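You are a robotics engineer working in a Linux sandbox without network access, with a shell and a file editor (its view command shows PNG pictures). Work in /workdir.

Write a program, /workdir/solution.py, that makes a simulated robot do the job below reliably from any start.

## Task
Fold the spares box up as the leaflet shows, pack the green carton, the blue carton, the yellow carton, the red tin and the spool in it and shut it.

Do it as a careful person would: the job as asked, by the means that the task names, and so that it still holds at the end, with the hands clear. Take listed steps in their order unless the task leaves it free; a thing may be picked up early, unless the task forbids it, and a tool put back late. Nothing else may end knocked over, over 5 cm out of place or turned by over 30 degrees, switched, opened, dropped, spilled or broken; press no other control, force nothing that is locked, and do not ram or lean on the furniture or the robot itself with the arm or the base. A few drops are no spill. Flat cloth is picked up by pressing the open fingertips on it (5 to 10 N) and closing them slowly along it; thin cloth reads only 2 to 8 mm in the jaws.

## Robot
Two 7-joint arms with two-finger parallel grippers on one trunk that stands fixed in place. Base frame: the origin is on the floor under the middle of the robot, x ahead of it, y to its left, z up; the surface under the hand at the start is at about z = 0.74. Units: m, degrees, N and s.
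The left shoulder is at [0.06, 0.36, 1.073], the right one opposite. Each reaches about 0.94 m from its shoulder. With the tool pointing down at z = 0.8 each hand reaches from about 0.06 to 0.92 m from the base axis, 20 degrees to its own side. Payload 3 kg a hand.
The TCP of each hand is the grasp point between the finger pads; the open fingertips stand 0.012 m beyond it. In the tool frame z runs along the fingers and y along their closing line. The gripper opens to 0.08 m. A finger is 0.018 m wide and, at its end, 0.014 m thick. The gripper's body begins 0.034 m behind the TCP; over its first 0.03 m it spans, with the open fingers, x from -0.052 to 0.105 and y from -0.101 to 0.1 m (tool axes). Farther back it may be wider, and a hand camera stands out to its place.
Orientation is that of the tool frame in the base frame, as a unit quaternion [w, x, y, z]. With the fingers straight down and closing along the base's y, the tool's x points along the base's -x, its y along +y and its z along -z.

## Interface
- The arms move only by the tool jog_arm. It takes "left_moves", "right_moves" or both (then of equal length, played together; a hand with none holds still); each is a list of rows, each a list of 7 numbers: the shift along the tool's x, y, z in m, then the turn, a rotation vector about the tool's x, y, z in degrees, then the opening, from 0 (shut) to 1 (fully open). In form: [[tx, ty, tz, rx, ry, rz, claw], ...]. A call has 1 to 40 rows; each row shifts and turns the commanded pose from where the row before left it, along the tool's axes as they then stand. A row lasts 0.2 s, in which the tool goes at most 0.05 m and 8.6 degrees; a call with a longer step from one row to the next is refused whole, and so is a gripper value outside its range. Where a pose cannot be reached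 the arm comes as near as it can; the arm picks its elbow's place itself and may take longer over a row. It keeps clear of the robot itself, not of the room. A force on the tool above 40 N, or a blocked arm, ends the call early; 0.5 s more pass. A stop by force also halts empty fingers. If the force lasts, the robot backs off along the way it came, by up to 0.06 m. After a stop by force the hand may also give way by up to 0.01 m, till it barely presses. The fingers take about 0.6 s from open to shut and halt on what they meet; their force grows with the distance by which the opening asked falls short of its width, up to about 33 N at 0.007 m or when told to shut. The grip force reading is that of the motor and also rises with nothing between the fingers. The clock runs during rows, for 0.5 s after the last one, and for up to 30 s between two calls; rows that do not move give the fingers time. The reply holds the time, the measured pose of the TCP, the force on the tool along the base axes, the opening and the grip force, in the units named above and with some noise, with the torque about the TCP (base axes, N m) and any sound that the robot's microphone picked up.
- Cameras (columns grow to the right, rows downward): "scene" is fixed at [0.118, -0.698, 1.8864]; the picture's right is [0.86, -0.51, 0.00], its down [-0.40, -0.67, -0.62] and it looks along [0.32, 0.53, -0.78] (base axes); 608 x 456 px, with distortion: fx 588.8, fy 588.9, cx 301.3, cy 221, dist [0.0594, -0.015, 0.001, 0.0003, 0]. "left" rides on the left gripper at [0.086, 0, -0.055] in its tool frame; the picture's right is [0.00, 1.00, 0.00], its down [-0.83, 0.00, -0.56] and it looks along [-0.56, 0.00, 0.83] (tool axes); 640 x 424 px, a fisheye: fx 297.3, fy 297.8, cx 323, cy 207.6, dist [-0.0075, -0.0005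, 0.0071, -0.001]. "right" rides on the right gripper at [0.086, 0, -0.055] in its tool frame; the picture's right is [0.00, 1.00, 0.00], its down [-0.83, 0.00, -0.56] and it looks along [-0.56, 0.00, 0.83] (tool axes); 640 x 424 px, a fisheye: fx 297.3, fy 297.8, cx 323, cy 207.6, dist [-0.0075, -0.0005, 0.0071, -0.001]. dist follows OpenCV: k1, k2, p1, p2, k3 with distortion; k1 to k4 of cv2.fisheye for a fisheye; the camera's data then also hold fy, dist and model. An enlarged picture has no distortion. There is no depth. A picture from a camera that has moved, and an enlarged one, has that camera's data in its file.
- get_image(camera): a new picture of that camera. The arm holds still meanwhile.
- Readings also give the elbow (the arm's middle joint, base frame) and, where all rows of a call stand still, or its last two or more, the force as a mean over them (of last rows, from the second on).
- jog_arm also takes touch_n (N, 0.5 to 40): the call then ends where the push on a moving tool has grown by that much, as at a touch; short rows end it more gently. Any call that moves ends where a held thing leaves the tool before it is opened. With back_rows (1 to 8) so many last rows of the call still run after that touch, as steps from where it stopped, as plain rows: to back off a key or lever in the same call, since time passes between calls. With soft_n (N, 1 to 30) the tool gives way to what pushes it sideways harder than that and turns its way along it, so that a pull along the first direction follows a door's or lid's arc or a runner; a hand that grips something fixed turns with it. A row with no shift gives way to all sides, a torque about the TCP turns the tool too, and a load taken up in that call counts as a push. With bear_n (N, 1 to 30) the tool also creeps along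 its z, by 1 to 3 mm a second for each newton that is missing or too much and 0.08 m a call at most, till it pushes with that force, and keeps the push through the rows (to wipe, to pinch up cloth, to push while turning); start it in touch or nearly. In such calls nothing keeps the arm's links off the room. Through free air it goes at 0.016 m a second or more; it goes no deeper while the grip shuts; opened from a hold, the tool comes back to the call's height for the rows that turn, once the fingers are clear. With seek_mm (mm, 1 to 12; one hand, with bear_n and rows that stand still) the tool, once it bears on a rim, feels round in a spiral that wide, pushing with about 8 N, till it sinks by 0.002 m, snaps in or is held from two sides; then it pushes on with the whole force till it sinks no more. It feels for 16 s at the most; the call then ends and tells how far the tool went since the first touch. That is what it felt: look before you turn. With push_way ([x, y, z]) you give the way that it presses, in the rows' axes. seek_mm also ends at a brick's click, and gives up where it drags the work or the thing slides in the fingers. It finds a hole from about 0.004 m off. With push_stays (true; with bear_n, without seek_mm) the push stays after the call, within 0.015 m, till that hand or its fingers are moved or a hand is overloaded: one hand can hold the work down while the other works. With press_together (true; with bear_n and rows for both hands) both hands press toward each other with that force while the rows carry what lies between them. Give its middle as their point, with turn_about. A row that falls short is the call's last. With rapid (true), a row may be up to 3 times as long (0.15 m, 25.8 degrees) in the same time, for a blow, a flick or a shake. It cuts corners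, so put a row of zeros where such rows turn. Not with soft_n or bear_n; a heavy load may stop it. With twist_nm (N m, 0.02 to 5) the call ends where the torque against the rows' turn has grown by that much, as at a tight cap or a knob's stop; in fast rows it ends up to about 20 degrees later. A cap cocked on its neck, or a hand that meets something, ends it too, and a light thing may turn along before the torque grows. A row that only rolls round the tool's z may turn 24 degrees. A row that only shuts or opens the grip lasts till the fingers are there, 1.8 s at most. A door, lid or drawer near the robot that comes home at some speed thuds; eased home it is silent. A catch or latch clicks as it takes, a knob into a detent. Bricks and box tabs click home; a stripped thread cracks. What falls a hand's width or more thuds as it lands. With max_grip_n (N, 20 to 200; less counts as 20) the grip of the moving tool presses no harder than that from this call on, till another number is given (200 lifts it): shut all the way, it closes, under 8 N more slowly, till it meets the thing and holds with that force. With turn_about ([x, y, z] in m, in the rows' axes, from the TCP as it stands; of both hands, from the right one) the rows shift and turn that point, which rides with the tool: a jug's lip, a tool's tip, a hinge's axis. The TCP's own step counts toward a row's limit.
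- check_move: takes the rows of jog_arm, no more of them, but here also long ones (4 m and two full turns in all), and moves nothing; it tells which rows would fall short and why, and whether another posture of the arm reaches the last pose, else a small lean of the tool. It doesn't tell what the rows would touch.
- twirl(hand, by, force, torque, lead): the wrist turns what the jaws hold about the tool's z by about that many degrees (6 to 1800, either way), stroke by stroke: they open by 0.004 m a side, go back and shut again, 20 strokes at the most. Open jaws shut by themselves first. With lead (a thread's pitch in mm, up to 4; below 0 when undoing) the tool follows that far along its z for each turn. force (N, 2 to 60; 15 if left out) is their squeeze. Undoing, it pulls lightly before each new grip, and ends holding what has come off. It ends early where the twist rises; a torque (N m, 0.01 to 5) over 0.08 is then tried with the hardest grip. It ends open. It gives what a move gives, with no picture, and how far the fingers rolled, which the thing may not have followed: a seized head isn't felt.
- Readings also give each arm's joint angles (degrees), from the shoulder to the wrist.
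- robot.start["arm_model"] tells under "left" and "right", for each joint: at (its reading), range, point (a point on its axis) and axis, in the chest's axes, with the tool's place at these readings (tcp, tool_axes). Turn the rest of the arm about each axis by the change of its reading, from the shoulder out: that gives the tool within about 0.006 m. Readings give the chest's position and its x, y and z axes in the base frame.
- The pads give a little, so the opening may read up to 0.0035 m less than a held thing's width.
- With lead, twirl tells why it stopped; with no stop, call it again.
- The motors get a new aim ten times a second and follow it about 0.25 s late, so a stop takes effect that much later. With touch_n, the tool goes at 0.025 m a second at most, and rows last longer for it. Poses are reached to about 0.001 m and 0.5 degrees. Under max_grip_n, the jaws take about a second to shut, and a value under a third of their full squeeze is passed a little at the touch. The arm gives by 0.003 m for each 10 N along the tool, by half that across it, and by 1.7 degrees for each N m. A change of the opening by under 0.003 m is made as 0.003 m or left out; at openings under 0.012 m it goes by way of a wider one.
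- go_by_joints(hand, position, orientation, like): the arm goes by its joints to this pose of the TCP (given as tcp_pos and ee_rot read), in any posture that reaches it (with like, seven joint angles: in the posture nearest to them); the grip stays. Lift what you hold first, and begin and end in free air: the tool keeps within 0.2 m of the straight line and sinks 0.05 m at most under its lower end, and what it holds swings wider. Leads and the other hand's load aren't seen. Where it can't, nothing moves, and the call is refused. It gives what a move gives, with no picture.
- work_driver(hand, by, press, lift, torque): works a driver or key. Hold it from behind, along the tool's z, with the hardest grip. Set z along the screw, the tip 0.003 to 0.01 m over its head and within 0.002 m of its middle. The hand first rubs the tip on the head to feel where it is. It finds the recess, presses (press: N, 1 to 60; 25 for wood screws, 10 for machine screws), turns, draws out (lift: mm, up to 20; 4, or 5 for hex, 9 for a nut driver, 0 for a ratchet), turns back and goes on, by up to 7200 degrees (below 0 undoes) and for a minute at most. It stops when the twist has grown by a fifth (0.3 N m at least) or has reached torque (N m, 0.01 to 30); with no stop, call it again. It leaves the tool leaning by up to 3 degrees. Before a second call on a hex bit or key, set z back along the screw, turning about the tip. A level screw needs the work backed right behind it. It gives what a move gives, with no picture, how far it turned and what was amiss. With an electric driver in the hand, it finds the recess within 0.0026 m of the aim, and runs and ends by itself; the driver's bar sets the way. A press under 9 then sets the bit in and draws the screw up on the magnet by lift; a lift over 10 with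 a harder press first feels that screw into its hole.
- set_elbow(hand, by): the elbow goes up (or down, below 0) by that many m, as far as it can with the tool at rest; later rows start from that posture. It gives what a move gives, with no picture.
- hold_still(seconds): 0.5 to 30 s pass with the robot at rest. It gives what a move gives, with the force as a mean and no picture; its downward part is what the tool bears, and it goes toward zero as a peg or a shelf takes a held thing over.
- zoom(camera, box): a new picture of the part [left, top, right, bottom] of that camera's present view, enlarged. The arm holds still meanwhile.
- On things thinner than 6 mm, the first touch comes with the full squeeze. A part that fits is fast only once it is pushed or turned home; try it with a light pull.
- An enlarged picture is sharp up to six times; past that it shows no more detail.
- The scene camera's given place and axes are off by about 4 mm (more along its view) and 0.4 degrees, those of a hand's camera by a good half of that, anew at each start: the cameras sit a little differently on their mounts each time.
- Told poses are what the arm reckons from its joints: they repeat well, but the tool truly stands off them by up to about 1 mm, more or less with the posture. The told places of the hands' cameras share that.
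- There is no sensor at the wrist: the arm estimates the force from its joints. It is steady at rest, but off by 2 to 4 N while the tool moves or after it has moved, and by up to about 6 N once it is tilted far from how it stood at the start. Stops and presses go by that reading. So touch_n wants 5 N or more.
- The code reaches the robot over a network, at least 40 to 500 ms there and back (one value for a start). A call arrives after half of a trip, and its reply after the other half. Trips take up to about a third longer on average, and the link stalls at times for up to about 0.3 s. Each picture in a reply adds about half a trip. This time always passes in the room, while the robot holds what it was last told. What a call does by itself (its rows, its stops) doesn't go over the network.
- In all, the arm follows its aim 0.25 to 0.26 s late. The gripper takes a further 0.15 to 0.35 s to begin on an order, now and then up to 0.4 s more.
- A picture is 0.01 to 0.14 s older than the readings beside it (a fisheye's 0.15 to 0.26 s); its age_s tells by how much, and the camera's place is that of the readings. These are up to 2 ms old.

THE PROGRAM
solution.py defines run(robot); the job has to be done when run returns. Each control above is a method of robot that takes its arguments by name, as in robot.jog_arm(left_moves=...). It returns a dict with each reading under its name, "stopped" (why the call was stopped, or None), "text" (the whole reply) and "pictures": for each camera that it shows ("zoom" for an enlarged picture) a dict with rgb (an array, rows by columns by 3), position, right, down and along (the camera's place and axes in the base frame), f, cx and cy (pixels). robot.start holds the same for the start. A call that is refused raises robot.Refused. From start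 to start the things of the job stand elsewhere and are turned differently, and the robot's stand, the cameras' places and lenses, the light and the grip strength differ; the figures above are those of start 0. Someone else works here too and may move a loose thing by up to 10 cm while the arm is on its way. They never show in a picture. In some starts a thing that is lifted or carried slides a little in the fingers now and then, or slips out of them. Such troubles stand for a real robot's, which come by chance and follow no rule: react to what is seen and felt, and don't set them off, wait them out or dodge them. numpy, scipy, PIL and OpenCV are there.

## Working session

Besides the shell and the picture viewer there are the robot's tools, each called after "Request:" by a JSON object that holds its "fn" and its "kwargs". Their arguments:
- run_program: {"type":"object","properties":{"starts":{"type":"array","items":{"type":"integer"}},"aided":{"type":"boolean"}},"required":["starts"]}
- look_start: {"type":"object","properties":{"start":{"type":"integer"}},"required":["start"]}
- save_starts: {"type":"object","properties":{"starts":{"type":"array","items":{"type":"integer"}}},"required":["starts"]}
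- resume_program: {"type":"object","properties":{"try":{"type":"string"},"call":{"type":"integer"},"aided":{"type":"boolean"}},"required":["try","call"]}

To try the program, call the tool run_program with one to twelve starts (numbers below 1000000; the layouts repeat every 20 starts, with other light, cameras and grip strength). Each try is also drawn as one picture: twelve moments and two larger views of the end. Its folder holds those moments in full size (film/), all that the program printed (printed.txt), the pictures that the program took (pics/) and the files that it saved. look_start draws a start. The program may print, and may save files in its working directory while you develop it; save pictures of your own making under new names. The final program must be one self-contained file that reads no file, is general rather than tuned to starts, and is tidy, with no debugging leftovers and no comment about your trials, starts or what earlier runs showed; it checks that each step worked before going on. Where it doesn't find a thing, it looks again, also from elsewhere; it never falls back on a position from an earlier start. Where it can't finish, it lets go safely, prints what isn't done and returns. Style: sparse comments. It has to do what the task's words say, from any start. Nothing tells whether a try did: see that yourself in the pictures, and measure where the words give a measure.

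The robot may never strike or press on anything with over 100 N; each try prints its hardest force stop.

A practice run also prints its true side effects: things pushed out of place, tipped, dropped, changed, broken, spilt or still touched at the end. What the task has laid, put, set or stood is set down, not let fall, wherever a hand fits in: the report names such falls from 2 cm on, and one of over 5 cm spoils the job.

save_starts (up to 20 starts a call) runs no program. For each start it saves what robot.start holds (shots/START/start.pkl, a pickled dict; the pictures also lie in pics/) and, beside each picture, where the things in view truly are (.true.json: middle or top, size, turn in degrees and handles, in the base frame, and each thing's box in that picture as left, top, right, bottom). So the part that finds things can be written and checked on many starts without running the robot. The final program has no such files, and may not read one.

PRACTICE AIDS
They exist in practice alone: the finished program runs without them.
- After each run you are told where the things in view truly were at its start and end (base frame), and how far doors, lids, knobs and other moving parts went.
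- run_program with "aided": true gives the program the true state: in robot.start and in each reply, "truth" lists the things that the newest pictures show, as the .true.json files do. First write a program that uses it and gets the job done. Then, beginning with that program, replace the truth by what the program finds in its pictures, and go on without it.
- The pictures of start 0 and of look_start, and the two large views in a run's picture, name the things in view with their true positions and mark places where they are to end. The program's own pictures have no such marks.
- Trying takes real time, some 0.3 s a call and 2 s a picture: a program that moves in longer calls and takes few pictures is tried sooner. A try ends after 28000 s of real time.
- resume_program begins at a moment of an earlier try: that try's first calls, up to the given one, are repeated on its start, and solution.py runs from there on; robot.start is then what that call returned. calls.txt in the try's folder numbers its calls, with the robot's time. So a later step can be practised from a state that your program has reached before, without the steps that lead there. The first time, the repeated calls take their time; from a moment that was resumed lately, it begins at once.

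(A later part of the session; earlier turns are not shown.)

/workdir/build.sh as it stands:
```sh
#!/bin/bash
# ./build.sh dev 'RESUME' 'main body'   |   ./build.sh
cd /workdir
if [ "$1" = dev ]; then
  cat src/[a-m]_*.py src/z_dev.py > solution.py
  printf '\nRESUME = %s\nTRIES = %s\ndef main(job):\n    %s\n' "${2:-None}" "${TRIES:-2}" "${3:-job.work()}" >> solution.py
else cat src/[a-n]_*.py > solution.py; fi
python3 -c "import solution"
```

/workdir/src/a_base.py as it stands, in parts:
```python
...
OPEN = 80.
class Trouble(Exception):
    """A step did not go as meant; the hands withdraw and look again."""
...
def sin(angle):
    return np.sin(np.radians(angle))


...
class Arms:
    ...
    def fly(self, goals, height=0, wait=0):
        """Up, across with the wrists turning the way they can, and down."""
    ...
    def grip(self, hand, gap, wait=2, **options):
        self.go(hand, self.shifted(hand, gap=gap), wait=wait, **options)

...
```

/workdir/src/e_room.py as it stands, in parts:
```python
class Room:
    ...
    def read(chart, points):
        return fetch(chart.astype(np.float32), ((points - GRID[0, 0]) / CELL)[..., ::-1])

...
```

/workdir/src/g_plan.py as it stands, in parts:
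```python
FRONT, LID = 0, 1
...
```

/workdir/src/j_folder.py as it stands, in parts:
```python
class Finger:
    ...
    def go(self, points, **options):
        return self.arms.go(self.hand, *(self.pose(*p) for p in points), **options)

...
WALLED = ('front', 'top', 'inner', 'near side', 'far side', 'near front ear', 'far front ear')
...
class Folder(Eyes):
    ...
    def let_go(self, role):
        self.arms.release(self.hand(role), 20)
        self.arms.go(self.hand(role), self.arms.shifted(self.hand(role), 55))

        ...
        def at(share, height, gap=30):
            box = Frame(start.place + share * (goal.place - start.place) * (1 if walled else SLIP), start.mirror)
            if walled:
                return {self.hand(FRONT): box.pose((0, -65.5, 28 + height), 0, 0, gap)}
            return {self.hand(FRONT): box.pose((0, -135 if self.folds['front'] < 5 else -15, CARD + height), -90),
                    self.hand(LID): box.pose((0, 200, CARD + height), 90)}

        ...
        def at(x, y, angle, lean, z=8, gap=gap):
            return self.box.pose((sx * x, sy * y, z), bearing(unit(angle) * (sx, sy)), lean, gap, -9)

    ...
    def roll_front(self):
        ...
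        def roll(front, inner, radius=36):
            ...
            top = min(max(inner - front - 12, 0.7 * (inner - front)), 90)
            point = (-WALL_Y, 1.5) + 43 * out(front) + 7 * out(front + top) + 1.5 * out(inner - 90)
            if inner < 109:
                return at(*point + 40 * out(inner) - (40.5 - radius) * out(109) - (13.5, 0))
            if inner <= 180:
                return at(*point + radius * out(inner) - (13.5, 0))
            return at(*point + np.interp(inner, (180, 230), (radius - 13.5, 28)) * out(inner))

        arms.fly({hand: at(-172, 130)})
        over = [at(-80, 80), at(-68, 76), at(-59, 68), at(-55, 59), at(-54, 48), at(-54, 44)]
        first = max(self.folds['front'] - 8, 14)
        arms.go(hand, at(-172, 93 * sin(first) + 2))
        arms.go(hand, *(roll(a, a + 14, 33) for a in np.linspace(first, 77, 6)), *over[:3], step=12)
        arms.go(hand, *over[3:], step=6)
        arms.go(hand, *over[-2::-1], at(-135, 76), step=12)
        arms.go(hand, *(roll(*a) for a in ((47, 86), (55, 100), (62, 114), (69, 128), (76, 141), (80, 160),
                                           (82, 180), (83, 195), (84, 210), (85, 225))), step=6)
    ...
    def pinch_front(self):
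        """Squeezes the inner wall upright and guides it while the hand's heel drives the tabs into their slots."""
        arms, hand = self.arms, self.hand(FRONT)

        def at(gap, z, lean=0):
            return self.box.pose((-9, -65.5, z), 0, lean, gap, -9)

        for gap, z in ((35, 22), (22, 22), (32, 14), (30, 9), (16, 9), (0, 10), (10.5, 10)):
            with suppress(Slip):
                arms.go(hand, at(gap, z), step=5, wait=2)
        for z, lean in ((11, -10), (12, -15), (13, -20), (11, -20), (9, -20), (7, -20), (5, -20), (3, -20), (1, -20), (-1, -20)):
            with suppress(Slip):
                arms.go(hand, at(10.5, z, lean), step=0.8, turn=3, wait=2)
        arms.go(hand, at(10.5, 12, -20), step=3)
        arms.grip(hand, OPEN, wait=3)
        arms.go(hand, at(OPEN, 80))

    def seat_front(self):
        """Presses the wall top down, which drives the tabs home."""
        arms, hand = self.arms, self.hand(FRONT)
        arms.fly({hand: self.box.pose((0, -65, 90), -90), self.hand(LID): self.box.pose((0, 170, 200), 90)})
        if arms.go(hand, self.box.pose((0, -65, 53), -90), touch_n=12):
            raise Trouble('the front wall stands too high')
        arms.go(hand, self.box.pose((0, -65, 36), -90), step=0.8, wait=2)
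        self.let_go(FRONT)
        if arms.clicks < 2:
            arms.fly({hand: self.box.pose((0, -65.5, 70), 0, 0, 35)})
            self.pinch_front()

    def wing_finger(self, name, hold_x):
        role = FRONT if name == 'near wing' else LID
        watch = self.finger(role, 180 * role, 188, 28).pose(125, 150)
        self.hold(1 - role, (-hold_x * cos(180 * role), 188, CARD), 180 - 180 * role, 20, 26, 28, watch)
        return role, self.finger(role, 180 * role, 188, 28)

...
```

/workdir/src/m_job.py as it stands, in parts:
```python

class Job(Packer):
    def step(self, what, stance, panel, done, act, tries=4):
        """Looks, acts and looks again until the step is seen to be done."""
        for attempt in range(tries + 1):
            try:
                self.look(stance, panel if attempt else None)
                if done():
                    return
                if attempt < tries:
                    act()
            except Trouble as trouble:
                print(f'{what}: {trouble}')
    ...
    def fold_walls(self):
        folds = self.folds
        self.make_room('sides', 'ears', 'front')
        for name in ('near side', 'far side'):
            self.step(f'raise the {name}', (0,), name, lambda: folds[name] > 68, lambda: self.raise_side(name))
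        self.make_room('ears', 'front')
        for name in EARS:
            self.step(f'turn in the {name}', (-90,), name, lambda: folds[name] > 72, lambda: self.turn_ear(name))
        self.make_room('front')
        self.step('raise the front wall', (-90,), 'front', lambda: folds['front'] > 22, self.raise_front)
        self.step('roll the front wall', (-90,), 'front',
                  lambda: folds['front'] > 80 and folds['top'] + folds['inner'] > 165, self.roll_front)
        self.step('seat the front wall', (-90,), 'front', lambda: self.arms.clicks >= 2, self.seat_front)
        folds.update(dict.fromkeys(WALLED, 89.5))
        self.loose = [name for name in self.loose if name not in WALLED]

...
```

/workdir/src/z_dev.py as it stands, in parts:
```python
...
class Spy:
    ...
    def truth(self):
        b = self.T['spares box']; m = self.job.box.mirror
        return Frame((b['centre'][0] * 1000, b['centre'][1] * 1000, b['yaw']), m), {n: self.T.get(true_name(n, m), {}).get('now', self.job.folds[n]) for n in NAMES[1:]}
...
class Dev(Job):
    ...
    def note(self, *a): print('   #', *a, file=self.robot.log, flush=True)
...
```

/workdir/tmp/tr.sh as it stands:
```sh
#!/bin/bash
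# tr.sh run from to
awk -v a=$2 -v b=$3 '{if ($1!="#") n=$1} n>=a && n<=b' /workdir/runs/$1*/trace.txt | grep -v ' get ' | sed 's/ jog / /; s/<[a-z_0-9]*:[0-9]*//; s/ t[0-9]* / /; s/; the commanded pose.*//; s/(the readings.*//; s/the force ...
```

```bash
cd /workdir && tmp/tr.sh 072_start46 225 260 260
```

```text
225 roll_front:1089 l[-1.4,-66.8,42.4] e[-1.4,0.5,3.8] F[1,0,10] g44 | fro=88 top=98 inn=31 ffe=91 box[0,0,-0]
226 release:188 r[-0.2,174.4,28.8] e[0.4,0.6,-7.7] F[0,1,2] g80 | box[0,0,-0]
227 let_go:992 r[-0.7,174.1,84.9] e[-0.5,-0.3,1.1] F[0,0,-1] g80 | ns=90 fs=90 box[1,-1,-0]
228 pinch_front:1104 l[-2.2,-64.6,37.2] e[-2.2,0.9,3.2] F[1,0,8] g35 | inn=37 box[1,-4,-0]
229 pinch_front:1104 l[-1.9,-65.3,36.4] e[-1.9,0.2,2.4] F[0,-1,6] g23 | inn=48 box[1,-5,-0]
230 pinch_front:1104 l[-1.0,-64.8,27.9] e[-1.0,0.7,1.9] F[-1,0,6] g32 | box[1,-5,-0]
231 pinch_front:1104 l[-0.9,-64.8,22.9] e[-0.9,0.7,1.9] F[-1,1,4] g29 | inn=51 box[1,-8,-0]
232 pinch_front:1104 l[-1.5,-65.7,22.4] e[-1.5,-0.2,1.4] F[0,0,4] g20 | top=85 inn=78 box[1,-5,-0]
233 pinch_front:1104 l[-1.4,-65.5,23.7] e[-1.4,-0.0,1.7] F[-1,-1,4] g15 | top=74 inn=96 ns=88 fs=88 box[0,-3,-0] tilt1
234 pinch_front:1104 l[-1.5,-65.8,23.3] e[-1.5,-0.3,1.3] F[-1,-1,4] g14 | inn=98 box[-0,-2,-0]
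235 pinch_front:1107 l[-3.2,-65.8,25.0] e[-1.0,-0.3,0.6] F[0,1,1] g11 | top=71 inn=106 box[1,-1,-0] tilt2
236 pinch_front:1107 l[-4.8,-65.8,25.9] e[-1.4,-0.3,-0.0] F[0,1,1] g11 | box[-1,-0,-0] tilt3
237 pinch_front:1107 l[-6.0,-65.7,27.7] e[-1.4,-0.2,0.3] F[0,0,0] g11 | box[-1,-0,-0] tilt3
238 pinch_front:1107 l[-6.1,-65.9,25.8] e[-1.4,-0.4,0.4] F[0,1,1] g11 | box[-1,-0,-0] tilt2
239 pinch_front:1107 l[-6.2,-65.6,23.8] e[-1.5,-0.1,0.4] F[0,1,2] g11 | box[-2,-1,-0] tilt1
240 pinch_front:1107 l[-6.4,-65.6,22.9] e[-1.8,-0.1,1.5] F[0,1,3] g11 | box[-2,-1,-0] tilt1
241 pinch_front:1107 l[-6.0,-65.6,22.1] e[-1.3,-0.1,2.7] F[0,1,4] g11 | box[-2,-1,-0]
242 pinch_front:1107 l[-6.2,-65.6,22.0] e[-1.5,-0.1,4.6] F[3,-2,11] g12 | box[-2,-1,-0]
243 pinch_front:1107 l[-6.3,-65.5,21.6] e[-1.7,-0.0,6.2] F[2,-1,12] g12 | box[-2,-1,-0]
244 pinch_front:1107 l[-6.5,-65.6,20.8] e[-1.9,-0.1,7.4] F[4,-2,15] g12 | box[-2,-1,-0]
245 pinch_front:1108 l[-4.5,-65.6,27.1] e[0.1,-0.1,0.7] F[0,0,0] g11 | box[1,-1,-0] tilt2
246 pinch_front:1109 l[-5.0,-65.8,27.2] e[-0.3,-0.3,0.8] F[-1,0,0] g80 | box[1,-1,-0]
247 pinch_front:1110 l[-1.2,-66.5,92.4] e[-1.2,-1.0,0.4] F[-1,-1,1] g80 | box[1,-1,-0]
248 fly:151 l[-1.5,-116.3,213.0] e[-1.5,-1.3,1.0] F[-1,0,1] g80 r[-1.2,135.8,213.3] e[-1.2,0.8,1.3] F[-1,1,0] g80 | box[1,-1,-0] Q[[-28,29,59,115,-30,54,-60],[-68,-10,93,137,15,43,-58]]
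   # look 2 fit 0.50 top=81 inn=96 nfe=85 ffe=85 err [ 0.5 -0.5 -0. ] []
```

```bash
cd /workdir && python3 - <<'E'
p='src/j_folder.py'; s=open(p).read()
a=s.index('        for gap, z in ((35, 22), (22, 22)'); b=s.index('    def seat_front(self):')
s=s[:a]+'''        def note():
            f = self.robot.truth()[1]
            self.note(f"gap {arms.gap(hand):.2f} {arms.reply[hand + '_grasp_force']} front {f['front']} top {f['top']} inner {f['inner']} total {f['top'] + f['inner']:.1f} ears {f['near front ear']} {f['far front ear']}")

        for gap, z in ((35, 22), (22, 22), (32, 14), (30, 9), (16, 9), (0, 7), (0, 7), (15, 5), (0, 4.5), (0, 4.5), (15, 4.5), (0, 4.5), (0, 4.5), (15, 4.5), (0, 4.5), (0, 4.5), (OPEN, 6)):
            with suppress(Slip):
                arms.go(hand, at(gap, z), step=5, wait=4)
            note()
        arms.go(hand, at(OPEN, 80))

'''+s[b:]
open(p,'w').write(s)
E
./build.sh dev '("070_start46",213)' 'job.roll_front(); job.look((-90,), "front")'
```

```text
(no output)
```

Request:
{"fn": "resume_program", "kwargs": {"try": "070_start46", "call": 213, "aided": true}}

```text
start 46: the program ran to its end; ended at 468 s after 35 calls; force stops 0; side effects: none; picture: runs/073_start46/film.png
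truly, at the start (base frame, m): spares box middle [0.597, -0.031, 0.741], turned 148.0 degrees; green carton middle [0.631, 0.254, 0.757], turned -99.0 degrees; spares box inside top [0.596, -0.033, 0.743], turned 148.0 degrees; blue carton middle [0.553, 0.267, 0.757], turned -99.0 degrees; yellow carton middle [0.479, 0.279, 0.756], turned -99.0 degrees; red tin middle [0.619, -0.475, 0.755], turned 101.0 degrees; spool middle [0.717, -0.455, 0.756], turned 101.0 degrees; spares box right front ear middle [0.551, 0.107, 0.741], turned to -0.0 degrees (shut 90.0, open 0.0); grey spares tray middle [0.557, 0.266, 0.747], turned -99.0 degrees; spares box inner wall middle [0.672, 0.088, 0.741], turned to -0.0 degrees (shut 90.0, open 0.0); spares box wall top middle [0.659, 0.067, 0.741], turned to -0.0 degrees (shut 90.0, open 0.0); spares box front wall middle [0.645, 0.046, 0.741], turned to -0.0 degrees (shut 90.0, open 0.0); spares box left lid wing middle [0.59, -0.238, 0.741], turned to 0.0 degrees (shut 90.0, open 0.0); spares box right side middle [0.501, 0.029, 0.741], turned to 0.0 degrees (shut 90.0, open 0.0); spares box left back ear middle [0.646, -0.167, 0.741], turned to 0.0 degrees (shut 90.0, open 0.0); black spares tray middle [0.668, -0.465, 0.747], turned 101.0 degrees
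truly, at the end (base frame, m): spares box middle [0.549, -0.021, 0.741], turned 162.0 degrees; green carton middle [0.631, 0.254, 0.757], turned -99.0 degrees; spares box inside top [0.548, -0.023, 0.743], turned 162.0 degrees; blue carton middle [0.553, 0.267, 0.757], turned -99.0 degrees; yellow carton middle [0.479, 0.279, 0.756], turned -99.0 degrees; red tin middle [0.619, -0.475, 0.755], turned 101.0 degrees; spool middle [0.717, -0.455, 0.756], turned 101.0 degrees; spares box inner wall middle [0.571, 0.048, 0.786], turned to 62.9 degrees (shut 90.0, open 0.0); spares box wall top middle [0.578, 0.069, 0.779], turned to 54.1 degrees (shut 90.0, open 0.0); spares box front wall middle [0.574, 0.057, 0.759], turned to 52.7 degrees (shut 90.0, open 0.0); spares box left front ear middle [0.633, 0.024, 0.765], turned to 84.3 degrees (shut 90.0, open 0.0); spares box right front ear middle [0.507, 0.065, 0.765], turned to 84.3 degrees (shut 90.0, open 0.0); spares box left back ear middle [0.593, -0.107, 0.764], turned to 84.0 degrees (shut 90.0, open 0.0); spares box right back ear middle [0.462, -0.065, 0.764], turned to 82.6 degrees (shut 90.0, open 0.0); spares box lid middle [0.494, -0.188, 0.742], turned to 0.0 degrees (shut 90.0, open 0.0); spares box back wall middle [0.52, -0.107, 0.741], turned to -0.0 degrees (shut 90.0, open 0.0)
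truly, parts that move: spares box right front ear turns from 90 (shut) to 0 (open) degrees: -0 at the start, -0 to 93.4 on the way, 84.3 at the end; spares box inner wall turns from 90 (shut) to 0 (open) degrees: -0 at the start, -0 to 110.9 on the way, 62.9 at the end; spares box wall top turns from 90 (shut) to 0 (open) degrees: -0 at the start, -0 to 98.1 on the way, 54.1 at the end; spares box front wall turns from 90 (shut) to 0 (open) degrees: -0 at the start, -0 to 90.9 on the way, 52.7 at the end; spares box left lid wing turns from 90 (shut) to 0 (open) degrees: 0 at the start, 0 to 0.2 on the way, 0.2 at the end; spares box right side turns from 90 (shut) to 0 (open) degrees: 0 at the start, 0 to 90.2 on the way, 86.2 at the end; spares box left back ear turns from 90 (shut) to 0 (open) degrees: 0 at the start, 0 to 84.8 on the way, 84 at the end; spares box left front ear turns from 90 (shut) to 0 (open) degrees: 83.9 at the start, 83.9 to 93.4 on the way, 84.3 at the end
DONE 248
```

```bash
cd /workdir && tmp/tr.sh 073_start46 228 260 260 | sed 's/pinch_front:[0-9]* //'
```

```text
228 l[-2.0,-64.2,37.4] e[-2.0,1.3,3.4] F[0,-1,8] g35 | inn=37 box[1,-4,-0]
   # gap 35.20 0.6 front 89.4 top 98.1 inner 37.3 total 135.4 ears 89.6 89.6
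229 l[-1.6,-65.1,36.7] e[-1.6,0.4,2.7] F[0,-1,6] g23 | inn=48 box[1,-5,-0] STOP stopped in row 4 (left hand): the held thing left the tool
   # gap 22.70 3.2 front 89.7 top 97.5 inner 48.3 total 145.8 ears 89.6 89.6
230 l[-0.7,-64.8,26.8] e[-0.7,0.7,0.8] F[0,2,5] g32 | inn=50 box[1,-6,-0]
   # gap 32.00 0.6 front 88.2 top 97.6 inner 49.9 total 147.5 ears 89.5 89.5
231 l[-0.5,-64.7,21.6] e[-0.5,0.8,0.6] F[-1,2,5] g29 | inn=54 box[1,-8,-0]
   # gap 29.40 1.6 front 88.3 top 97.6 inner 53.7 total 151.3 ears 89.5 89.5
232 l[-0.7,-65.9,21.5] e[-0.7,-0.4,0.5] F[-1,-1,5] g19 | top=80 inn=85 ns=89 fs=89 box[1,-4,-0]
   # gap 18.60 14.2 front 89.7 top 80.0 inner 85.0 total 165.0 ears 89.6 89.6
233 l[-1.1,-66.0,21.1] e[-1.1,-0.5,2.1] F[-1,-2,9] g9 | top=72 inn=108 box[1,0,-0]
   # gap 9.00 33.0 front 89.9 top 72.0 inner 108.3 total 180.3 ears 89.6 89.6
234 l[-1.2,-65.9,21.1] e[-1.2,-0.4,2.1] F[-2,-1,9] g9 | box[1,0,-0]
   # gap 9.00 32.9 front 89.9 top 72.2 inner 108.1 total 180.3 ears 89.6 89.6
235 l[-0.2,-65.2,16.8] e[-0.2,0.3,-0.2] F[-2,1,2] g15 | top=70 box[1,0,-0]
   # gap 15.00 0.1 front 89.7 top 70.1 inner 108.0 total 178.1 ears 89.6 89.6
236 l[-0.4,-65.3,16.8] e[-0.4,0.2,0.3] F[-1,1,3] g9 | box[1,1,-0]
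   # gap 9.00 32.6 front 89.9 top 70.8 inner 109.4 total 180.2 ears 89.6 89.6
237 l[-0.4,-65.3,16.8] e[-0.4,0.2,0.3] F[-2,1,4] g9 | box[1,1,-0]
   # gap 9.00 32.9 front 89.9 top 70.9 inner 109.3 total 180.2 ears 89.6 89.6
238 l[-0.4,-65.1,15.6] e[-0.4,0.4,-0.9] F[-1,1,2] g15 | inn=104 box[1,0,-0]
   # gap 15.00 0.1 front 89.3 top 70.4 inner 104.4 total 174.8 ears 89.5 89.5
239 l[-0.4,-65.1,15.5] e[-0.4,0.4,-1.0] F[0,0,2] g9 | inn=109 box[1,1,-0]
   # gap 9.00 32.7 front 89.9 top 70.8 inner 109.4 total 180.2 ears 89.6 89.6
240 l[-0.4,-65.1,15.5] e[-0.4,0.4,-1.0] F[0,0,2] g9 | box[1,1,-0]
   # gap 9.00 32.9 front 89.9 top 70.8 inner 109.4 total 180.2 ears 89.6 89.6
241 l[-0.4,-65.1,15.7] e[-0.4,0.4,-0.8] F[0,0,2] g14 | inn=102 box[1,-1,-0]
   # gap 13.80 7.7 front 89.2 top 71.0 inner 102.4 total 173.4 ears 89.5 89.5
242 l[-0.4,-65.1,15.7] e[-0.4,0.4,-0.8] F[0,0,2] g9 | inn=111 box[1,1,-0]
   # gap 9.00 33.4 front 90.0 top 69.2 inner 110.9 total 180.1 ears 89.6 89.6
243 l[-0.4,-65.1,15.6] e[-0.4,0.4,-0.9] F[0,0,2] g9 | box[1,1,-0]
   # gap 9.00 32.9 front 90.0 top 69.2 inner 110.9 total 180.1 ears 89.6 89.6
244 l[-0.5,-65.0,17.5] e[-0.5,0.5,-0.5] F[0,1,1] g80 | fro=53 top=54 inn=63 ns=86 nfe=84 fs=86 ffe=84 box[1,-4,-0]
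   # gap 80.00 0.0 front 52.7 top 54.1 inner 62.9 total 117.0 ears 84.3 84.3
245 l[0.3,-65.5,91.9] e[0.3,0.0,-0.1] F[0,0,0] g80 | box[1,-4,-0]
246 fly:151 l[0.4,-115.5,211.5] e[0.4,-0.5,-0.5] F[-1,0,-1] g80 r[0.4,135.7,211.8] e[0.4,0.7,-0.2] F[1,1,1] g80 | box[1,-4,-0] Q[[-27,28,58,116,-30,53,-60],[-68,-14,92,137,19,44,-61]]
   # look 2 fit 0.49 fro=52 top=66 inn=56 err [-0.2  0.2 -0.3] []
```

```bash
cd /workdir && python3 - <<'E'
p='src/j_folder.py'; s=open(p).read()
a=s.index('        for gap, z in ((35, 22), (22, 22)'); b=s.index('    def seat_front(self):')
s=s[:a]+'''        for gap, z, lean in ((35, 22, 0), (22, 22, 0), (32, 14, 0), (30, 9, 0), (16, 9, 0), (0, 7, 0), (18, 7, 0), (18, 11, -22), (0, 11, -22), (7.5, 11, -22)):
            with suppress(Slip):
                arms.go(hand, at(gap, z, lean), step=5, wait=4)
            note()
        for z in (9, 7, 5, 3, 1, -1, -3):
            with suppress(Slip):
                arms.go(hand, at(7.5, z, -22), step=0.8, wait=2)
            note()
        arms.grip(hand, 20)
        note()
        arms.go(hand, at(20, 14, -22), step=3)
        arms.grip(hand, OPEN)
        note()
        arms.go(hand, at(OPEN, 80))

'''+s[b:]
open(p,'w').write(s)
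E
./build.sh dev '("070_start46",213)' 'job.roll_front(); job.look((-90,), "front")'
```

```text
(no output)
```

Request:
{"fn": "resume_program", "kwargs": {"try": "070_start46", "call": 213, "aided": true}}

```text
start 46: the program ran to its end; ended at 472 s after 38 calls; force stops 0; side effects: none; picture: runs/074_start46/film.png
truly, at the start (base frame, m): spares box middle [0.597, -0.031, 0.741], turned 148.0 degrees; green carton middle [0.631, 0.254, 0.757], turned -99.0 degrees; spares box inside top [0.596, -0.033, 0.743], turned 148.0 degrees; blue carton middle [0.553, 0.267, 0.757], turned -99.0 degrees; yellow carton middle [0.479, 0.279, 0.756], turned -99.0 degrees; red tin middle [0.619, -0.475, 0.755], turned 101.0 degrees; spool middle [0.717, -0.455, 0.756], turned 101.0 degrees; spares box right front ear middle [0.551, 0.107, 0.741], turned to -0.0 degrees (shut 90.0, open 0.0); grey spares tray middle [0.557, 0.266, 0.747], turned -99.0 degrees; spares box inner wall middle [0.672, 0.088, 0.741], turned to -0.0 degrees (shut 90.0, open 0.0); spares box wall top middle [0.659, 0.067, 0.741], turned to -0.0 degrees (shut 90.0, open 0.0); spares box front wall middle [0.645, 0.046, 0.741], turned to -0.0 degrees (shut 90.0, open 0.0); spares box left lid wing middle [0.59, -0.238, 0.741], turned to 0.0 degrees (shut 90.0, open 0.0); spares box right side middle [0.501, 0.029, 0.741], turned to 0.0 degrees (shut 90.0, open 0.0); spares box left back ear middle [0.646, -0.167, 0.741], turned to 0.0 degrees (shut 90.0, open 0.0); black spares tray middle [0.668, -0.465, 0.747], turned 101.0 degrees
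truly, at the end (base frame, m): spares box middle [0.551, -0.026, 0.742], turned 162.0 degrees; green carton middle [0.631, 0.254, 0.757], turned -99.0 degrees; spares box inside top [0.55, -0.028, 0.743], turned 162.0 degrees; blue carton middle [0.553, 0.267, 0.757], turned -99.0 degrees; yellow carton middle [0.479, 0.279, 0.756], turned -99.0 degrees; red tin middle [0.619, -0.475, 0.755], turned 101.0 degrees; spool middle [0.717, -0.455, 0.756], turned 101.0 degrees; spares box wall top middle [0.57, 0.037, 0.785], turned to 80.8 degrees (shut 90.0, open 0.0); spares box front wall middle [0.571, 0.04, 0.763], turned to 89.4 degrees (shut 90.0, open 0.0); spares box inner wall middle [0.569, 0.033, 0.764], turned to 98.1 degrees (shut 90.0, open 0.0); spares box right back ear middle [0.465, -0.071, 0.763], turned to 82.7 degrees (shut 90.0, open 0.0); spares box left back ear middle [0.594, -0.112, 0.763], turned to 84.1 degrees (shut 90.0, open 0.0); spares box lid middle [0.497, -0.194, 0.741], turned to 0.0 degrees (shut 90.0, open 0.0); spares box back wall middle [0.523, -0.113, 0.742], turned to -0.0 degrees (shut 90.0, open 0.0); spares box right lid wing middle [0.398, -0.166, 0.742], turned to 0.2 degrees (shut 90.0, open 0.0); spares box left lid wing middle [0.595, -0.228, 0.742], turned to 0.4 degrees (shut 90.0, open 0.0)
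truly, parts that move: spares box right front ear turns from 90 (shut) to 0 (open) degrees: -0 at the start, -0 to 93.3 on the way, 89.5 at the end; spares box inner wall turns from 90 (shut) to 0 (open) degrees: -0 at the start, -0 to 109.2 on the way, 98.1 at the end; spares box wall top turns from 90 (shut) to 0 (open) degrees: -0 at the start, -0 to 98.1 on the way, 80.8 at the end; spares box front wall turns from 90 (shut) to 0 (open) degrees: -0 at the start, -0 to 90.9 on the way, 89.4 at the end; spares box left lid wing turns from 90 (shut) to 0 (open) degrees: 0 at the start, 0 to 0.4 on the way, 0.4 at the end; spares box right side turns from 90 (shut) to 0 (open) degrees: 0 at the start, 0 to 90.2 on the way, 88.6 at the end; spares box left back ear turns from 90 (shut) to 0 (open) degrees: 0 at the start, 0 to 84.8 on the way, 84.1 at the end; spares box left front ear turns from 90 (shut) to 0 (open) degrees: 83.9 at the start, 83.9 to 93.4 on the way, 89.5 at the end
DONE 251
```

```bash
cd /workdir && tmp/tr.sh 074_start46 232 260 260 | sed 's/pinch_front:[0-9]* //'
```

```text
232 l[-0.7,-65.8,21.8] e[-0.7,-0.3,0.8] F[0,-2,5] g17 | top=78 inn=90 ns=88 fs=88 box[1,-3,-0]
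   # gap 17.30 7.1 front 88.6 top 78.0 inner 90.2 total 168.2 ears 89.5 89.5
233 l[-1.1,-65.5,21.9] e[-1.1,-0.0,2.9] F[1,-1,8] g9 | top=71 inn=109 box[1,0,-0]
   # gap 9.00 32.7 front 89.9 top 71.2 inner 108.9 total 180.1 ears 89.6 89.6
234 l[-0.7,-65.5,21.8] e[-0.7,-0.0,2.8] F[-1,0,1] g17 | top=74 inn=95 box[1,-3,-0]
   # gap 17.30 2.1 front 88.7 top 74.1 inner 94.6 total 168.7 ears 89.5 89.5
235 l[-5.0,-65.8,25.8] e[0.2,-0.3,0.3] F[0,-1,1] g17 | top=76 inn=93 box[0,-3,-0] tilt2
   # gap 17.00 1.8 front 88.7 top 76.4 inner 93.0 total 169.4 ears 89.5 89.5
236 l[-5.8,-65.6,25.9] e[-0.6,-0.1,0.4] F[0,0,1] g9 | top=71 inn=109 box[-2,0,1] tilt3
   # gap 9.00 33.1 front 90.0 top 71.0 inner 109.2 total 180.2 ears 89.6 89.6
237 l[-5.5,-66.0,25.8] e[-0.4,-0.5,0.3] F[-1,1,1] g9 | box[-1,1,-0] tilt2
   # gap 9.30 10.8 front 89.9 top 71.3 inner 108.9 total 180.2 ears 89.6 89.6
238 l[-6.0,-65.8,25.1] e[-0.8,-0.3,1.6] F[2,0,3] g9 | box[-2,0,-0] tilt2
   # gap 9.30 10.2 front 89.9 top 71.5 inner 108.6 total 180.1 ears 89.6 89.6
239 l[-6.0,-65.9,23.5] e[-0.8,-0.4,2.0] F[2,1,6] g9 | box[-2,0,-0] tilt1
   # gap 9.30 10.4 front 89.9 top 72.2 inner 108.0 total 180.2 ears 89.6 89.6
240 l[-6.1,-65.8,22.8] e[-1.0,-0.3,3.3] F[2,0,8] g9 | top=73 inn=107 box[-2,0,-0]
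   # gap 9.30 10.7 front 89.8 top 73.1 inner 107.1 total 180.2 ears 89.6 89.6
241 l[-6.5,-65.7,22.0] e[-1.3,-0.2,4.5] F[3,-1,10] g9 | box[-3,1,-0]
   # gap 9.30 10.7 front 89.8 top 74.2 inner 106.1 total 180.3 ears 89.6 89.6
242 l[-6.8,-65.6,21.2] e[-1.7,-0.1,5.7] F[2,-1,13] g9 | top=80 inn=100 box[-3,1,-0] // heard: click,click
   # gap 9.30 11.7 front 89.6 top 80.3 inner 100.2 total 180.5 ears 89.6 89.6
243 l[-6.9,-65.6,21.1] e[-1.8,-0.1,7.6] F[3,-2,17] g9 | box[-3,1,-0]
   # gap 9.30 11.2 front 89.6 top 80.4 inner 100.1 total 180.5 ears 89.6 89.6
244 l[-7.1,-65.6,21.0] e[-2.0,-0.1,9.5] F[6,-3,22] g9 | box[-3,1,-0]
   # gap 9.30 11.2 front 89.6 top 80.6 inner 99.9 total 180.5 ears 89.6 89.6
245 l[-7.4,-65.3,21.5] e[-2.3,0.2,10.0] F[1,-1,4] g20 | inn=98 box[-4,1,-0]
   # gap 20.50 0.0 front 89.4 top 80.7 inner 98.2 total 178.9 ears 89.5 89.5
246 l[-4.6,-66.0,28.6] e[0.6,-0.5,0.1] F[0,0,-2] g20 | box[-3,0,-0]
247 l[-4.6,-66.0,28.5] e[0.6,-0.5,0.0] F[0,0,-2] g79 | box[-3,0,-0]
   # gap 79.40 0.0 front 89.4 top 80.8 inner 98.1 total 178.9 ears 89.5 89.5
248 l[0.6,-65.7,92.3] e[0.6,-0.2,0.3] F[-1,0,1] g79 | box[-3,0,-0]
249 fly:151 l[1.0,-115.3,212.6] e[1.0,-0.3,0.6] F[0,1,1] g79 r[-0.6,135.3,211.6] e[-0.6,0.3,-0.4] F[0,1,1] g80 | box[-3,0,-0] Q[[-26,27,57,116,-29,53,-61],[-69,-11,94,137,16,44,-59]]
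   # look 2 fit 0.49 top=85 inn=95 nfe=86 ffe=86 err [-0.3 -0.5  0.2] []
```

```bash
cd /workdir && python3 - <<'E'
p='src/j_folder.py'; s=open(p).read()
a=s.index("        arms.fly({hand: at(-172, 130)})"); b=s.index('    def wing_finger(self')
s=s[:a]+'''        front, curl = self.folds['front'], self.folds['top'] + self.folds['inner']
        path = [(47, 86), (55, 100), (62, 114), (69, 128), (76, 141), (80, 160), (82, 180), (83, 195), (84, 210), (85, 225)]
        if curl > 70:
            path = np.linspace((front, front + curl - 12), path[-1], 6)
        if curl > 28:
            arms.fly({hand: roll(*path[0]) + (0, 0, 50, 0, 0, 0)})
        else:
            over = [at(-80, 80), at(-68, 76), at(-59, 68), at(-55, 59), at(-54, 48), at(-54, 44)]
            first = max(front - 8, 14)
            arms.fly({hand: at(-172, 130)})
            arms.go(hand, at(-172, 93 * sin(first) + 2))
            arms.go(hand, *(roll(a, a + 14, 33) for a in np.linspace(first, 77, 6)), *over[:3], step=12)
            arms.go(hand, *over[3:], step=6)
            arms.go(hand, *over[-2::-1], at(-135, 76), step=12)
        arms.go(hand, *(roll(*angles) for angles in path), step=6)
        self.let_go(LID)
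        self.pinch_front((35, 22, 0), (22, 22, 0), (32, 14, -10), (30, 9.5, -21))
        self.folds.update(dict.fromkeys(WALLED, 89))

    def pinch_front(self, *way_in):
        """Squeezes the inner wall upright, then guides it lightly while the hand's heel drives the tabs into their slots."""
        arms, hand = self.arms, self.hand(FRONT)

        def move(gap, z, lean=-21, step=5):
            with suppress(Slip):
                arms.go(hand, self.box.pose((-9, -65.5, z), 0, lean, gap, -9), step=step, wait=3)

        for pose in way_in:
            move(*pose)
        arms.clicks = 0
        for _ in range(3):
            for gap in (16, 0, 0, 7.5):
                move(gap, 9.5)
            move(7.5, -2, step=0.8)
            if arms.clicks:
                break
        move(20, 8)
        move(OPEN, 10)
        move(OPEN, 80, 0, 30)

    def seat_front(self):
        """Presses the wall top level; tabs that have not clicked home yet are led to their slots first."""
        arms, hand = self.arms, self.hand(FRONT)
        arms.fly({hand: self.box.pose((0, -65.5, 80), 0, 0, 40), self.hand(LID): self.box.pose((0, 170, 200), 90)})
        if not arms.clicks:
            self.pinch_front((40, 9.5))
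        arms.go(hand, self.box.pose((0, -65, 80), -90))
        if arms.go(hand, self.box.pose((0, -65, 53), -90), touch_n=12):
            raise Trouble('the front wall stands too high')
        arms.go(hand, self.box.pose((0, -65, 37), -90), step=0.8, wait=2)
        self.let_go(FRONT)
        self.seated = arms.clicks > 0

'''+s[b:]
open(p,'w').write(s)
p='src/m_job.py'; s=open(p).read()
s=s.replace("lambda: self.arms.clicks >= 2, self.seat_front)","lambda: self.seated, self.seat_front)")
s=s.replace('''class Job(Packer):
''','''class Job(Packer):
    seated = False

''')
open(p,'w').write(s)
p='src/m_job.py'; s=open(p).read()
s=s.replace('''        self.step('roll the front wall',''','''        self.close_front()

    def close_front(self):
        folds = self.folds
        self.step('roll the front wall',''')
open(p,'w').write(s)
E
./build.sh dev '("070_start46",244)' 'job.close_front()'
```

```text
(no output)
```

Request:
{"fn": "resume_program", "kwargs": {"try": "070_start46", "call": 244, "aided": true}}

```text
start 46: the program ran to its end; ended at 570 s after 54 calls; force stops 1, the hardest at 43 N; side effects: none; picture: runs/075_start46/film.png
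truly, at the start (base frame, m): spares box middle [0.597, -0.031, 0.741], turned 148.0 degrees; green carton middle [0.631, 0.254, 0.757], turned -99.0 degrees; spares box inside top [0.596, -0.033, 0.743], turned 148.0 degrees; blue carton middle [0.553, 0.267, 0.757], turned -99.0 degrees; yellow carton middle [0.479, 0.279, 0.756], turned -99.0 degrees; red tin middle [0.619, -0.475, 0.755], turned 101.0 degrees; spool middle [0.717, -0.455, 0.756], turned 101.0 degrees; spares box right front ear middle [0.551, 0.107, 0.741], turned to -0.0 degrees (shut 90.0, open 0.0); grey spares tray middle [0.557, 0.266, 0.747], turned -99.0 degrees; spares box inner wall middle [0.672, 0.088, 0.741], turned to -0.0 degrees (shut 90.0, open 0.0); spares box wall top middle [0.659, 0.067, 0.741], turned to -0.0 degrees (shut 90.0, open 0.0); spares box front wall middle [0.645, 0.046, 0.741], turned to -0.0 degrees (shut 90.0, open 0.0); spares box left lid wing middle [0.59, -0.238, 0.741], turned to 0.0 degrees (shut 90.0, open 0.0); spares box right side middle [0.501, 0.029, 0.741], turned to 0.0 degrees (shut 90.0, open 0.0); spares box left back ear middle [0.646, -0.167, 0.741], turned to 0.0 degrees (shut 90.0, open 0.0); black spares tray middle [0.668, -0.465, 0.747], turned 101.0 degrees
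truly, at the end (base frame, m): spares box middle [0.553, 0.011, 0.742], turned 150.0 degrees; green carton middle [0.631, 0.254, 0.757], turned -99.0 degrees; spares box inside top [0.552, 0.009, 0.743], turned 150.0 degrees; blue carton middle [0.553, 0.267, 0.757], turned -99.0 degrees; yellow carton middle [0.479, 0.279, 0.756], turned -99.0 degrees; red tin middle [0.619, -0.475, 0.755], turned 101.0 degrees; spool middle [0.717, -0.455, 0.756], turned 101.0 degrees; spares box wall top middle [0.586, 0.068, 0.785], turned to 87.6 degrees (shut 90.0, open 0.0); spares box front wall middle [0.587, 0.071, 0.763], turned to 89.3 degrees (shut 90.0, open 0.0); spares box inner wall middle [0.584, 0.065, 0.764], turned to 91.5 degrees (shut 90.0, open 0.0); spares box right back ear middle [0.46, -0.015, 0.763], turned to 82.5 degrees (shut 90.0, open 0.0); spares box left back ear middle [0.577, -0.082, 0.763], turned to 83.9 degrees (shut 90.0, open 0.0); spares box lid middle [0.465, -0.142, 0.741], turned to 0.0 degrees (shut 90.0, open 0.0); spares box back wall middle [0.507, -0.068, 0.742], turned to -0.0 degrees (shut 90.0, open 0.0); spares box right lid wing middle [0.374, -0.093, 0.742], turned to 0.2 degrees (shut 90.0, open 0.0); spares box left side middle [0.632, -0.035, 0.763], turned to 89.0 degrees (shut 90.0, open 0.0)
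truly, parts that move: spares box right front ear turns from 90 (shut) to 0 (open) degrees: -0 at the start, -0 to 100 on the way, 89.5 at the end; spares box inner wall turns from 90 (shut) to 0 (open) degrees: -0 at the start, -0 to 110 on the way, 91.5 at the end; spares box wall top turns from 90 (shut) to 0 (open) degrees: -0 at the start, -0 to 98.4 on the way, 87.6 at the end; spares box front wall turns from 90 (shut) to 0 (open) degrees: -0 at the start, -0 to 90.9 on the way, 89.3 at the end; spares box left lid wing turns from 90 (shut) to 0 (open) degrees: 0 at the start, 0 to 0.2 on the way, 0.2 at the end; spares box right side turns from 90 (shut) to 0 (open) degrees: 0 at the start, 0 to 90.4 on the way, 89 at the end; spares box left back ear turns from 90 (shut) to 0 (open) degrees: 0 at the start, 0 to 84.8 on the way, 83.9 at the end; spares box left front ear turns from 90 (shut) to 0 (open) degrees: 83.9 at the start, 83.8 to 100.8 on the way, 89.5 at the end
roll the front wall: stopped in row 19 (left hand): the force on the tool passed its limit at 43 N (the readings are from after the stop); the commanded pose is now the measured one
  at call 255
262 look 2 fit 0.49  err [ 0.1  0.  -0. ] ['top=71/57']
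262 again: roll the front wall {'fro': 51, 'top': 71, 'inn': 51}
DONE 298
```

```bash
cd /workdir && tmp/tr.sh 075_start46 245 320 200 | sed 's/pinch_front:[0-9]* //; s/ Q\[.*//'
```

```text
245 fly:151 l[-1.4,-116.1,211.4] e[-1.4,-1.1,-0.6] F[-1,1,1] g80 r[-1.2,134.8,213.5] e[-1.2,-0.2,1.5] F[-1,1,-1] g80 | fro=51 top=56 inn=59 ns=85 nfe=84 nbe=83 fs=85 ffe=84 fbe=84 box[-0,0,-0]
   # look 2 fit 0.49  err [0.  0.6 0. ] []
   # roll the front wall
248 fly:151 l[-0.9,-150.6,181.9] e[-0.9,-0.6,-0.1] F[-2,0,1] g44 r[-0.7,174.2,93.5] e[-0.7,-0.2,1.6] F[0,3,-1] g80 | box[-0,1,-0]
249 hold:981 r[-0.3,173.8,21.8] e[-0.3,-0.6,0.9] F[1,1,0] g80 | box[-0,1,-0]
250 hold:983 r[-0.5,173.5,17.6] e[-0.5,-0.9,1.7] F[-1,1,1] g80 | box[-0,1,-0]
251 press:180 r[-0.7,173.7,16.8] e[-0.7,-0.7,0.9] F[3,5,20] g80 | box[-0,1,-0]
252 confirm:873 l[-0.6,-150.7,182.0] e[-0.6,-0.7,0.0] F[-2,0,1] g44 | box[-0,1,-0]
   # confirm 0.37 [-0.2 -0.2  0. ]
254 fly:151 l[-0.1,-94.4,115.6] e[-0.1,-0.7,0.3] F[-1,0,1] g44 | box[-0,1,-0]
255 roll_front:1096 l[-2.9,-75.6,55.5] e[-2.9,-8.3,16.9] F[-1,-2,4] g44 | fro=67 top=59 inn=63 nfe=95 ffe=97 box[-1,1,-0] STOP stopped in row 19 (left hand): passed its limit at 43 N 
256 release:188 l[-2.0,-74.7,79.0] e[0.9,0.9,-1.5] F[-1,0,0] g44 | fro=52 top=57 inn=58 nfe=84 ffe=84 box[-0,1,-0]
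257 withdraw:1363 l[13.2,-100.5,138.8] e[0.2,0.2,-0.2] F[0,-1,0] g44 | box[-0,1,-0]
258 release:188 r[-1.2,173.7,40.5] e[0.6,-0.9,-1.7] F[0,2,0] g80 | box[-0,1,-0]
259 withdraw:1363 r[-16.7,199.3,100.8] e[-0.5,-0.3,0.3] F[0,0,-1] g80 | box[-0,1,-0]
260 fly:151 l[-0.1,-114.5,212.1] e[-0.1,0.5,0.1] F[-1,0,0] g80 r[0.1,135.9,212.4] e[0.1,0.9,0.4] F[-1,1,0] g80 | box[-0,1,-0]
   # look 2 fit 0.49  err [ 0.1  0.  -0. ] ['top=71/57']
   # roll the front wall
263 fly:151 l[-0.7,-149.8,182.2] e[-0.7,0.2,0.2] F[0,0,2] g44 r[-0.5,175.1,93.0] e[-0.5,0.7,1.1] F[0,3,2] g80 | box[0,0,0]
264 hold:981 r[-0.2,175.4,20.8] e[-0.2,0.9,-0.1] F[-1,1,0] g80 | box[0,0,0]
265 hold:983 r[-0.3,175.3,16.9] e[-0.3,0.9,1.0] F[-1,2,3] g80 | box[0,0,0]
266 press:180 r[-0.3,175.3,16.5] e[-0.3,0.8,0.6] F[2,6,20] g80 | box[0,0,0]
267 confirm:873 l[0.0,-149.0,181.9] e[0.0,1.0,-0.1] F[-1,-1,2] g44 | box[0,0,0]
   # confirm 0.38 [0.  0.3 0. ]
269 fly:151 l[-0.3,-91.7,115.2] e[-0.3,0.9,0.6] F[-2,-1,1] g44 | box[0,0,0]
270 roll_front:1096 l[-1.6,-70.9,52.4] e[-1.6,-3.6,13.8] F[7,-10,32] g43 | fro=76 top=51 inn=72 nfe=100 ffe=100 box[0,0,0]
271 release:188 r[0.2,175.6,27.7] e[0.5,0.3,-8.8] F[-1,1,-1] g80 | fro=82 top=47 inn=78 box[0,0,0]
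272 let_go:992 r[0.2,175.9,83.5] e[0.0,0.4,0.8] F[0,1,-1] g80 | fro=84 inn=82 nfe=89 fs=92 box[0,0,0]
273 move:1107 l[-0.2,-65.0,34.0] e[-0.2,0.5,0.0] F[-1,1,3] g35 | fro=86 top=63 inn=78 ns=87 fs=87 ffe=89 box[1,-7,0]
274 move:1107 l[-0.2,-65.1,33.9] e[-0.2,0.4,-0.1] F[-1,-1,3] g21 | fro=88 top=70 inn=87 box[1,-4,0]
275 move:1107 l[-2.1,-64.9,27.4] e[0.1,0.6,0.0] F[-1,0,2] g32 | top=73 inn=78 box[1,-6,0]
276 move:1107 l[-4.8,-65.0,24.3] e[0.1,0.5,0.4] F[0,1,2] g29 | box[1,-7,0]
277 move:1107 l[-5.0,-65.7,24.0] e[-0.1,-0.2,0.1] F[0,1,3] g16 | top=71 inn=106 box[-1,0,2]
278 move:1107 l[-4.7,-64.9,24.4] e[0.2,0.6,0.5] F[-1,1,2] g9 | fro=90 inn=110 box[0,1,0]
279 move:1107 l[-4.7,-64.9,24.4] e[0.2,0.6,0.5] F[-1,1,2] g9 | box[0,1,0]
280 move:1107 l[-5.2,-64.9,24.3] e[-0.3,0.6,0.4] F[-1,1,3] g9 | box[-0,1,0]
281 move:1107 l[-7.2,-64.7,21.0] e[-2.3,0.8,8.6] F[7,1,22] g9 | top=80 inn=100 fs=89 box[-2,1,0] // heard: click,click
282 move:1107 l[-5.9,-65.8,22.7] e[-1.0,-0.3,0.3] F[-1,1,4] g20 | inn=99 box[-1,0,0]
283 move:1107 l[-5.6,-65.6,24.0] e[-0.7,-0.1,-0.4] F[-1,1,0] g80 | box[-1,0,0]
284 move:1107 l[-0.9,-65.5,91.6] e[-0.9,0.0,-0.4] F[-2,-1,2] g80 | box[-1,0,0]
285 fly:151 l[-1.1,-114.8,212.4] e[-1.1,0.2,0.4] F[-2,-1,1] g80 r[0.3,135.0,212.5] e[0.3,-0.0,0.5] F[0,0,-1] g80 | box[-1,0,0]
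   # look 2 fit 0.51 top=85 inn=95 nfe=85 ffe=85 err [-0.2 -0.2 -0.2] []
   # seat the front wall
288 fly:151 l[-1.0,-64.4,92.2] e[-1.0,1.1,0.2] F[0,-1,3] g40 r[0.7,170.2,211.8] e[0.7,0.2,-0.2] F[0,0,0] g80 | ns=89 box[-0,-0,0]
289 seat_front:1128 l[-1.2,-65.2,91.4] e[-1.2,-0.2,-0.6] F[-1,0,1] g80 | box[-0,-0,0]
290 seat_front:1129 l[-0.5,-65.2,64.7] e[-0.5,-0.2,-0.3] F[-1,0,1] g80 | box[-0,-0,0]
291 seat_front:1131 l[-0.7,-64.6,58.0] e[-0.7,0.4,9.0] F[6,-1,22] g80 | top=88 inn=92 box[-0,-0,0]
292 release:188 l[-0.9,-65.4,69.0] e[-0.9,-0.4,0.0] F[-1,-1,0] g80 | box[-0,-0,0]
293 let_go:992 l[-0.5,-65.5,123.7] e[0.4,-0.1,-0.3] F[-2,-1,1] g80 | box[-0,-0,0]
294 fly:151 r[-106.1,450.1,269.6] e[2.0,0.7,-0.4] F[0,1,0] g80 | box[-0,-0,0]
295 go_ untwist:162
296 fly:151 l[-0.0,-114.6,211.7] e[-0.0,0.4,-0.3] F[-2,0,0] g80 r[0.5,135.4,212.1] e[0.5,0.4,0.1] F[1,-1,1] g80 | box[-0,-0,0]
   # look 2 fit 0.51 top=96 inn=84 err [-0.2 -0.6 -0.2] []
```

```bash
cd /workdir && python3 - <<'E'
p='src/j_folder.py'; s=open(p).read()
a=s.index("        front, curl = self.folds['front']"); b=s.index("        self.let_go(LID)\n        self.pinch_front((35")
s=s[:a]+'''        front, curl = self.folds['front'], self.folds['top'] + self.folds['inner']
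        if curl < 28:  # a first, steep stroke breaks the creases
            over = [at(-80, 80), at(-68, 76), at(-59, 68), at(-55, 59), at(-54, 48), at(-54, 44)]
            first = max(front - 8, 14)
            arms.fly({hand: at(-172, 130)})
            arms.go(hand, at(-172, 93 * sin(first) + 2))
            arms.go(hand, *(roll(a, a + 14, 33) for a in np.linspace(first, 77, 6)), *over[:3], step=12)
            arms.go(hand, *over[3:], step=6)
            arms.go(hand, *over[-2::-1], at(-135, 76), step=12)
        if curl < 100:
            path = [roll(a, max(b, 1.5 * a + curl - 36)) for a, b in (
                (47, 86), (55, 100), (62, 114), (69, 128), (76, 141), (80, 160), (82, 180), (83, 195), (84, 210), (85, 225))]
            arms.fly({hand: path[0]})
            arms.go(hand, *path, step=6)
        else:  # a roll that has sprung open is stood up by one finger and pressed down by the other
            arms.fly({hand: self.box.pose((0, -78, 75), 0, 0, 64)})
            for y, z, gap in ((-110, 27, 64), (-73, 27, 64), (-73, 39, 64), (-73, 39, 52), (-73, 39, 40), (-73, 24, 40)):
                arms.go(hand, self.box.pose((0, y + gap / 2, z), 0, 0, gap), step=6, wait=2)
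'''+s[b:]
s=s.replace("for gap in (16, 0, 0, 7.5):\n                move(gap, 9.5)","for gap in (16, 0, 7.5):\n                move(gap, 9.5)").replace("step=step, wait=3)\n\n        for pose in way_in","step=step, wait=4)\n\n        for pose in way_in")
s=s.replace("arms.go(hand, self.box.pose((0, -65, 37), -90), step=0.8, wait=2)","arms.go(hand, self.box.pose((0, -65, 36), -90), step=0.8, wait=2)")
open(p,'w').write(s)
E
./build.sh dev '("070_start46",244)' 'job.close_front(); job.fold_lid(); [job.pack(n) for n in ACROSS]; job.shut()'
```

```text
(no output)
```

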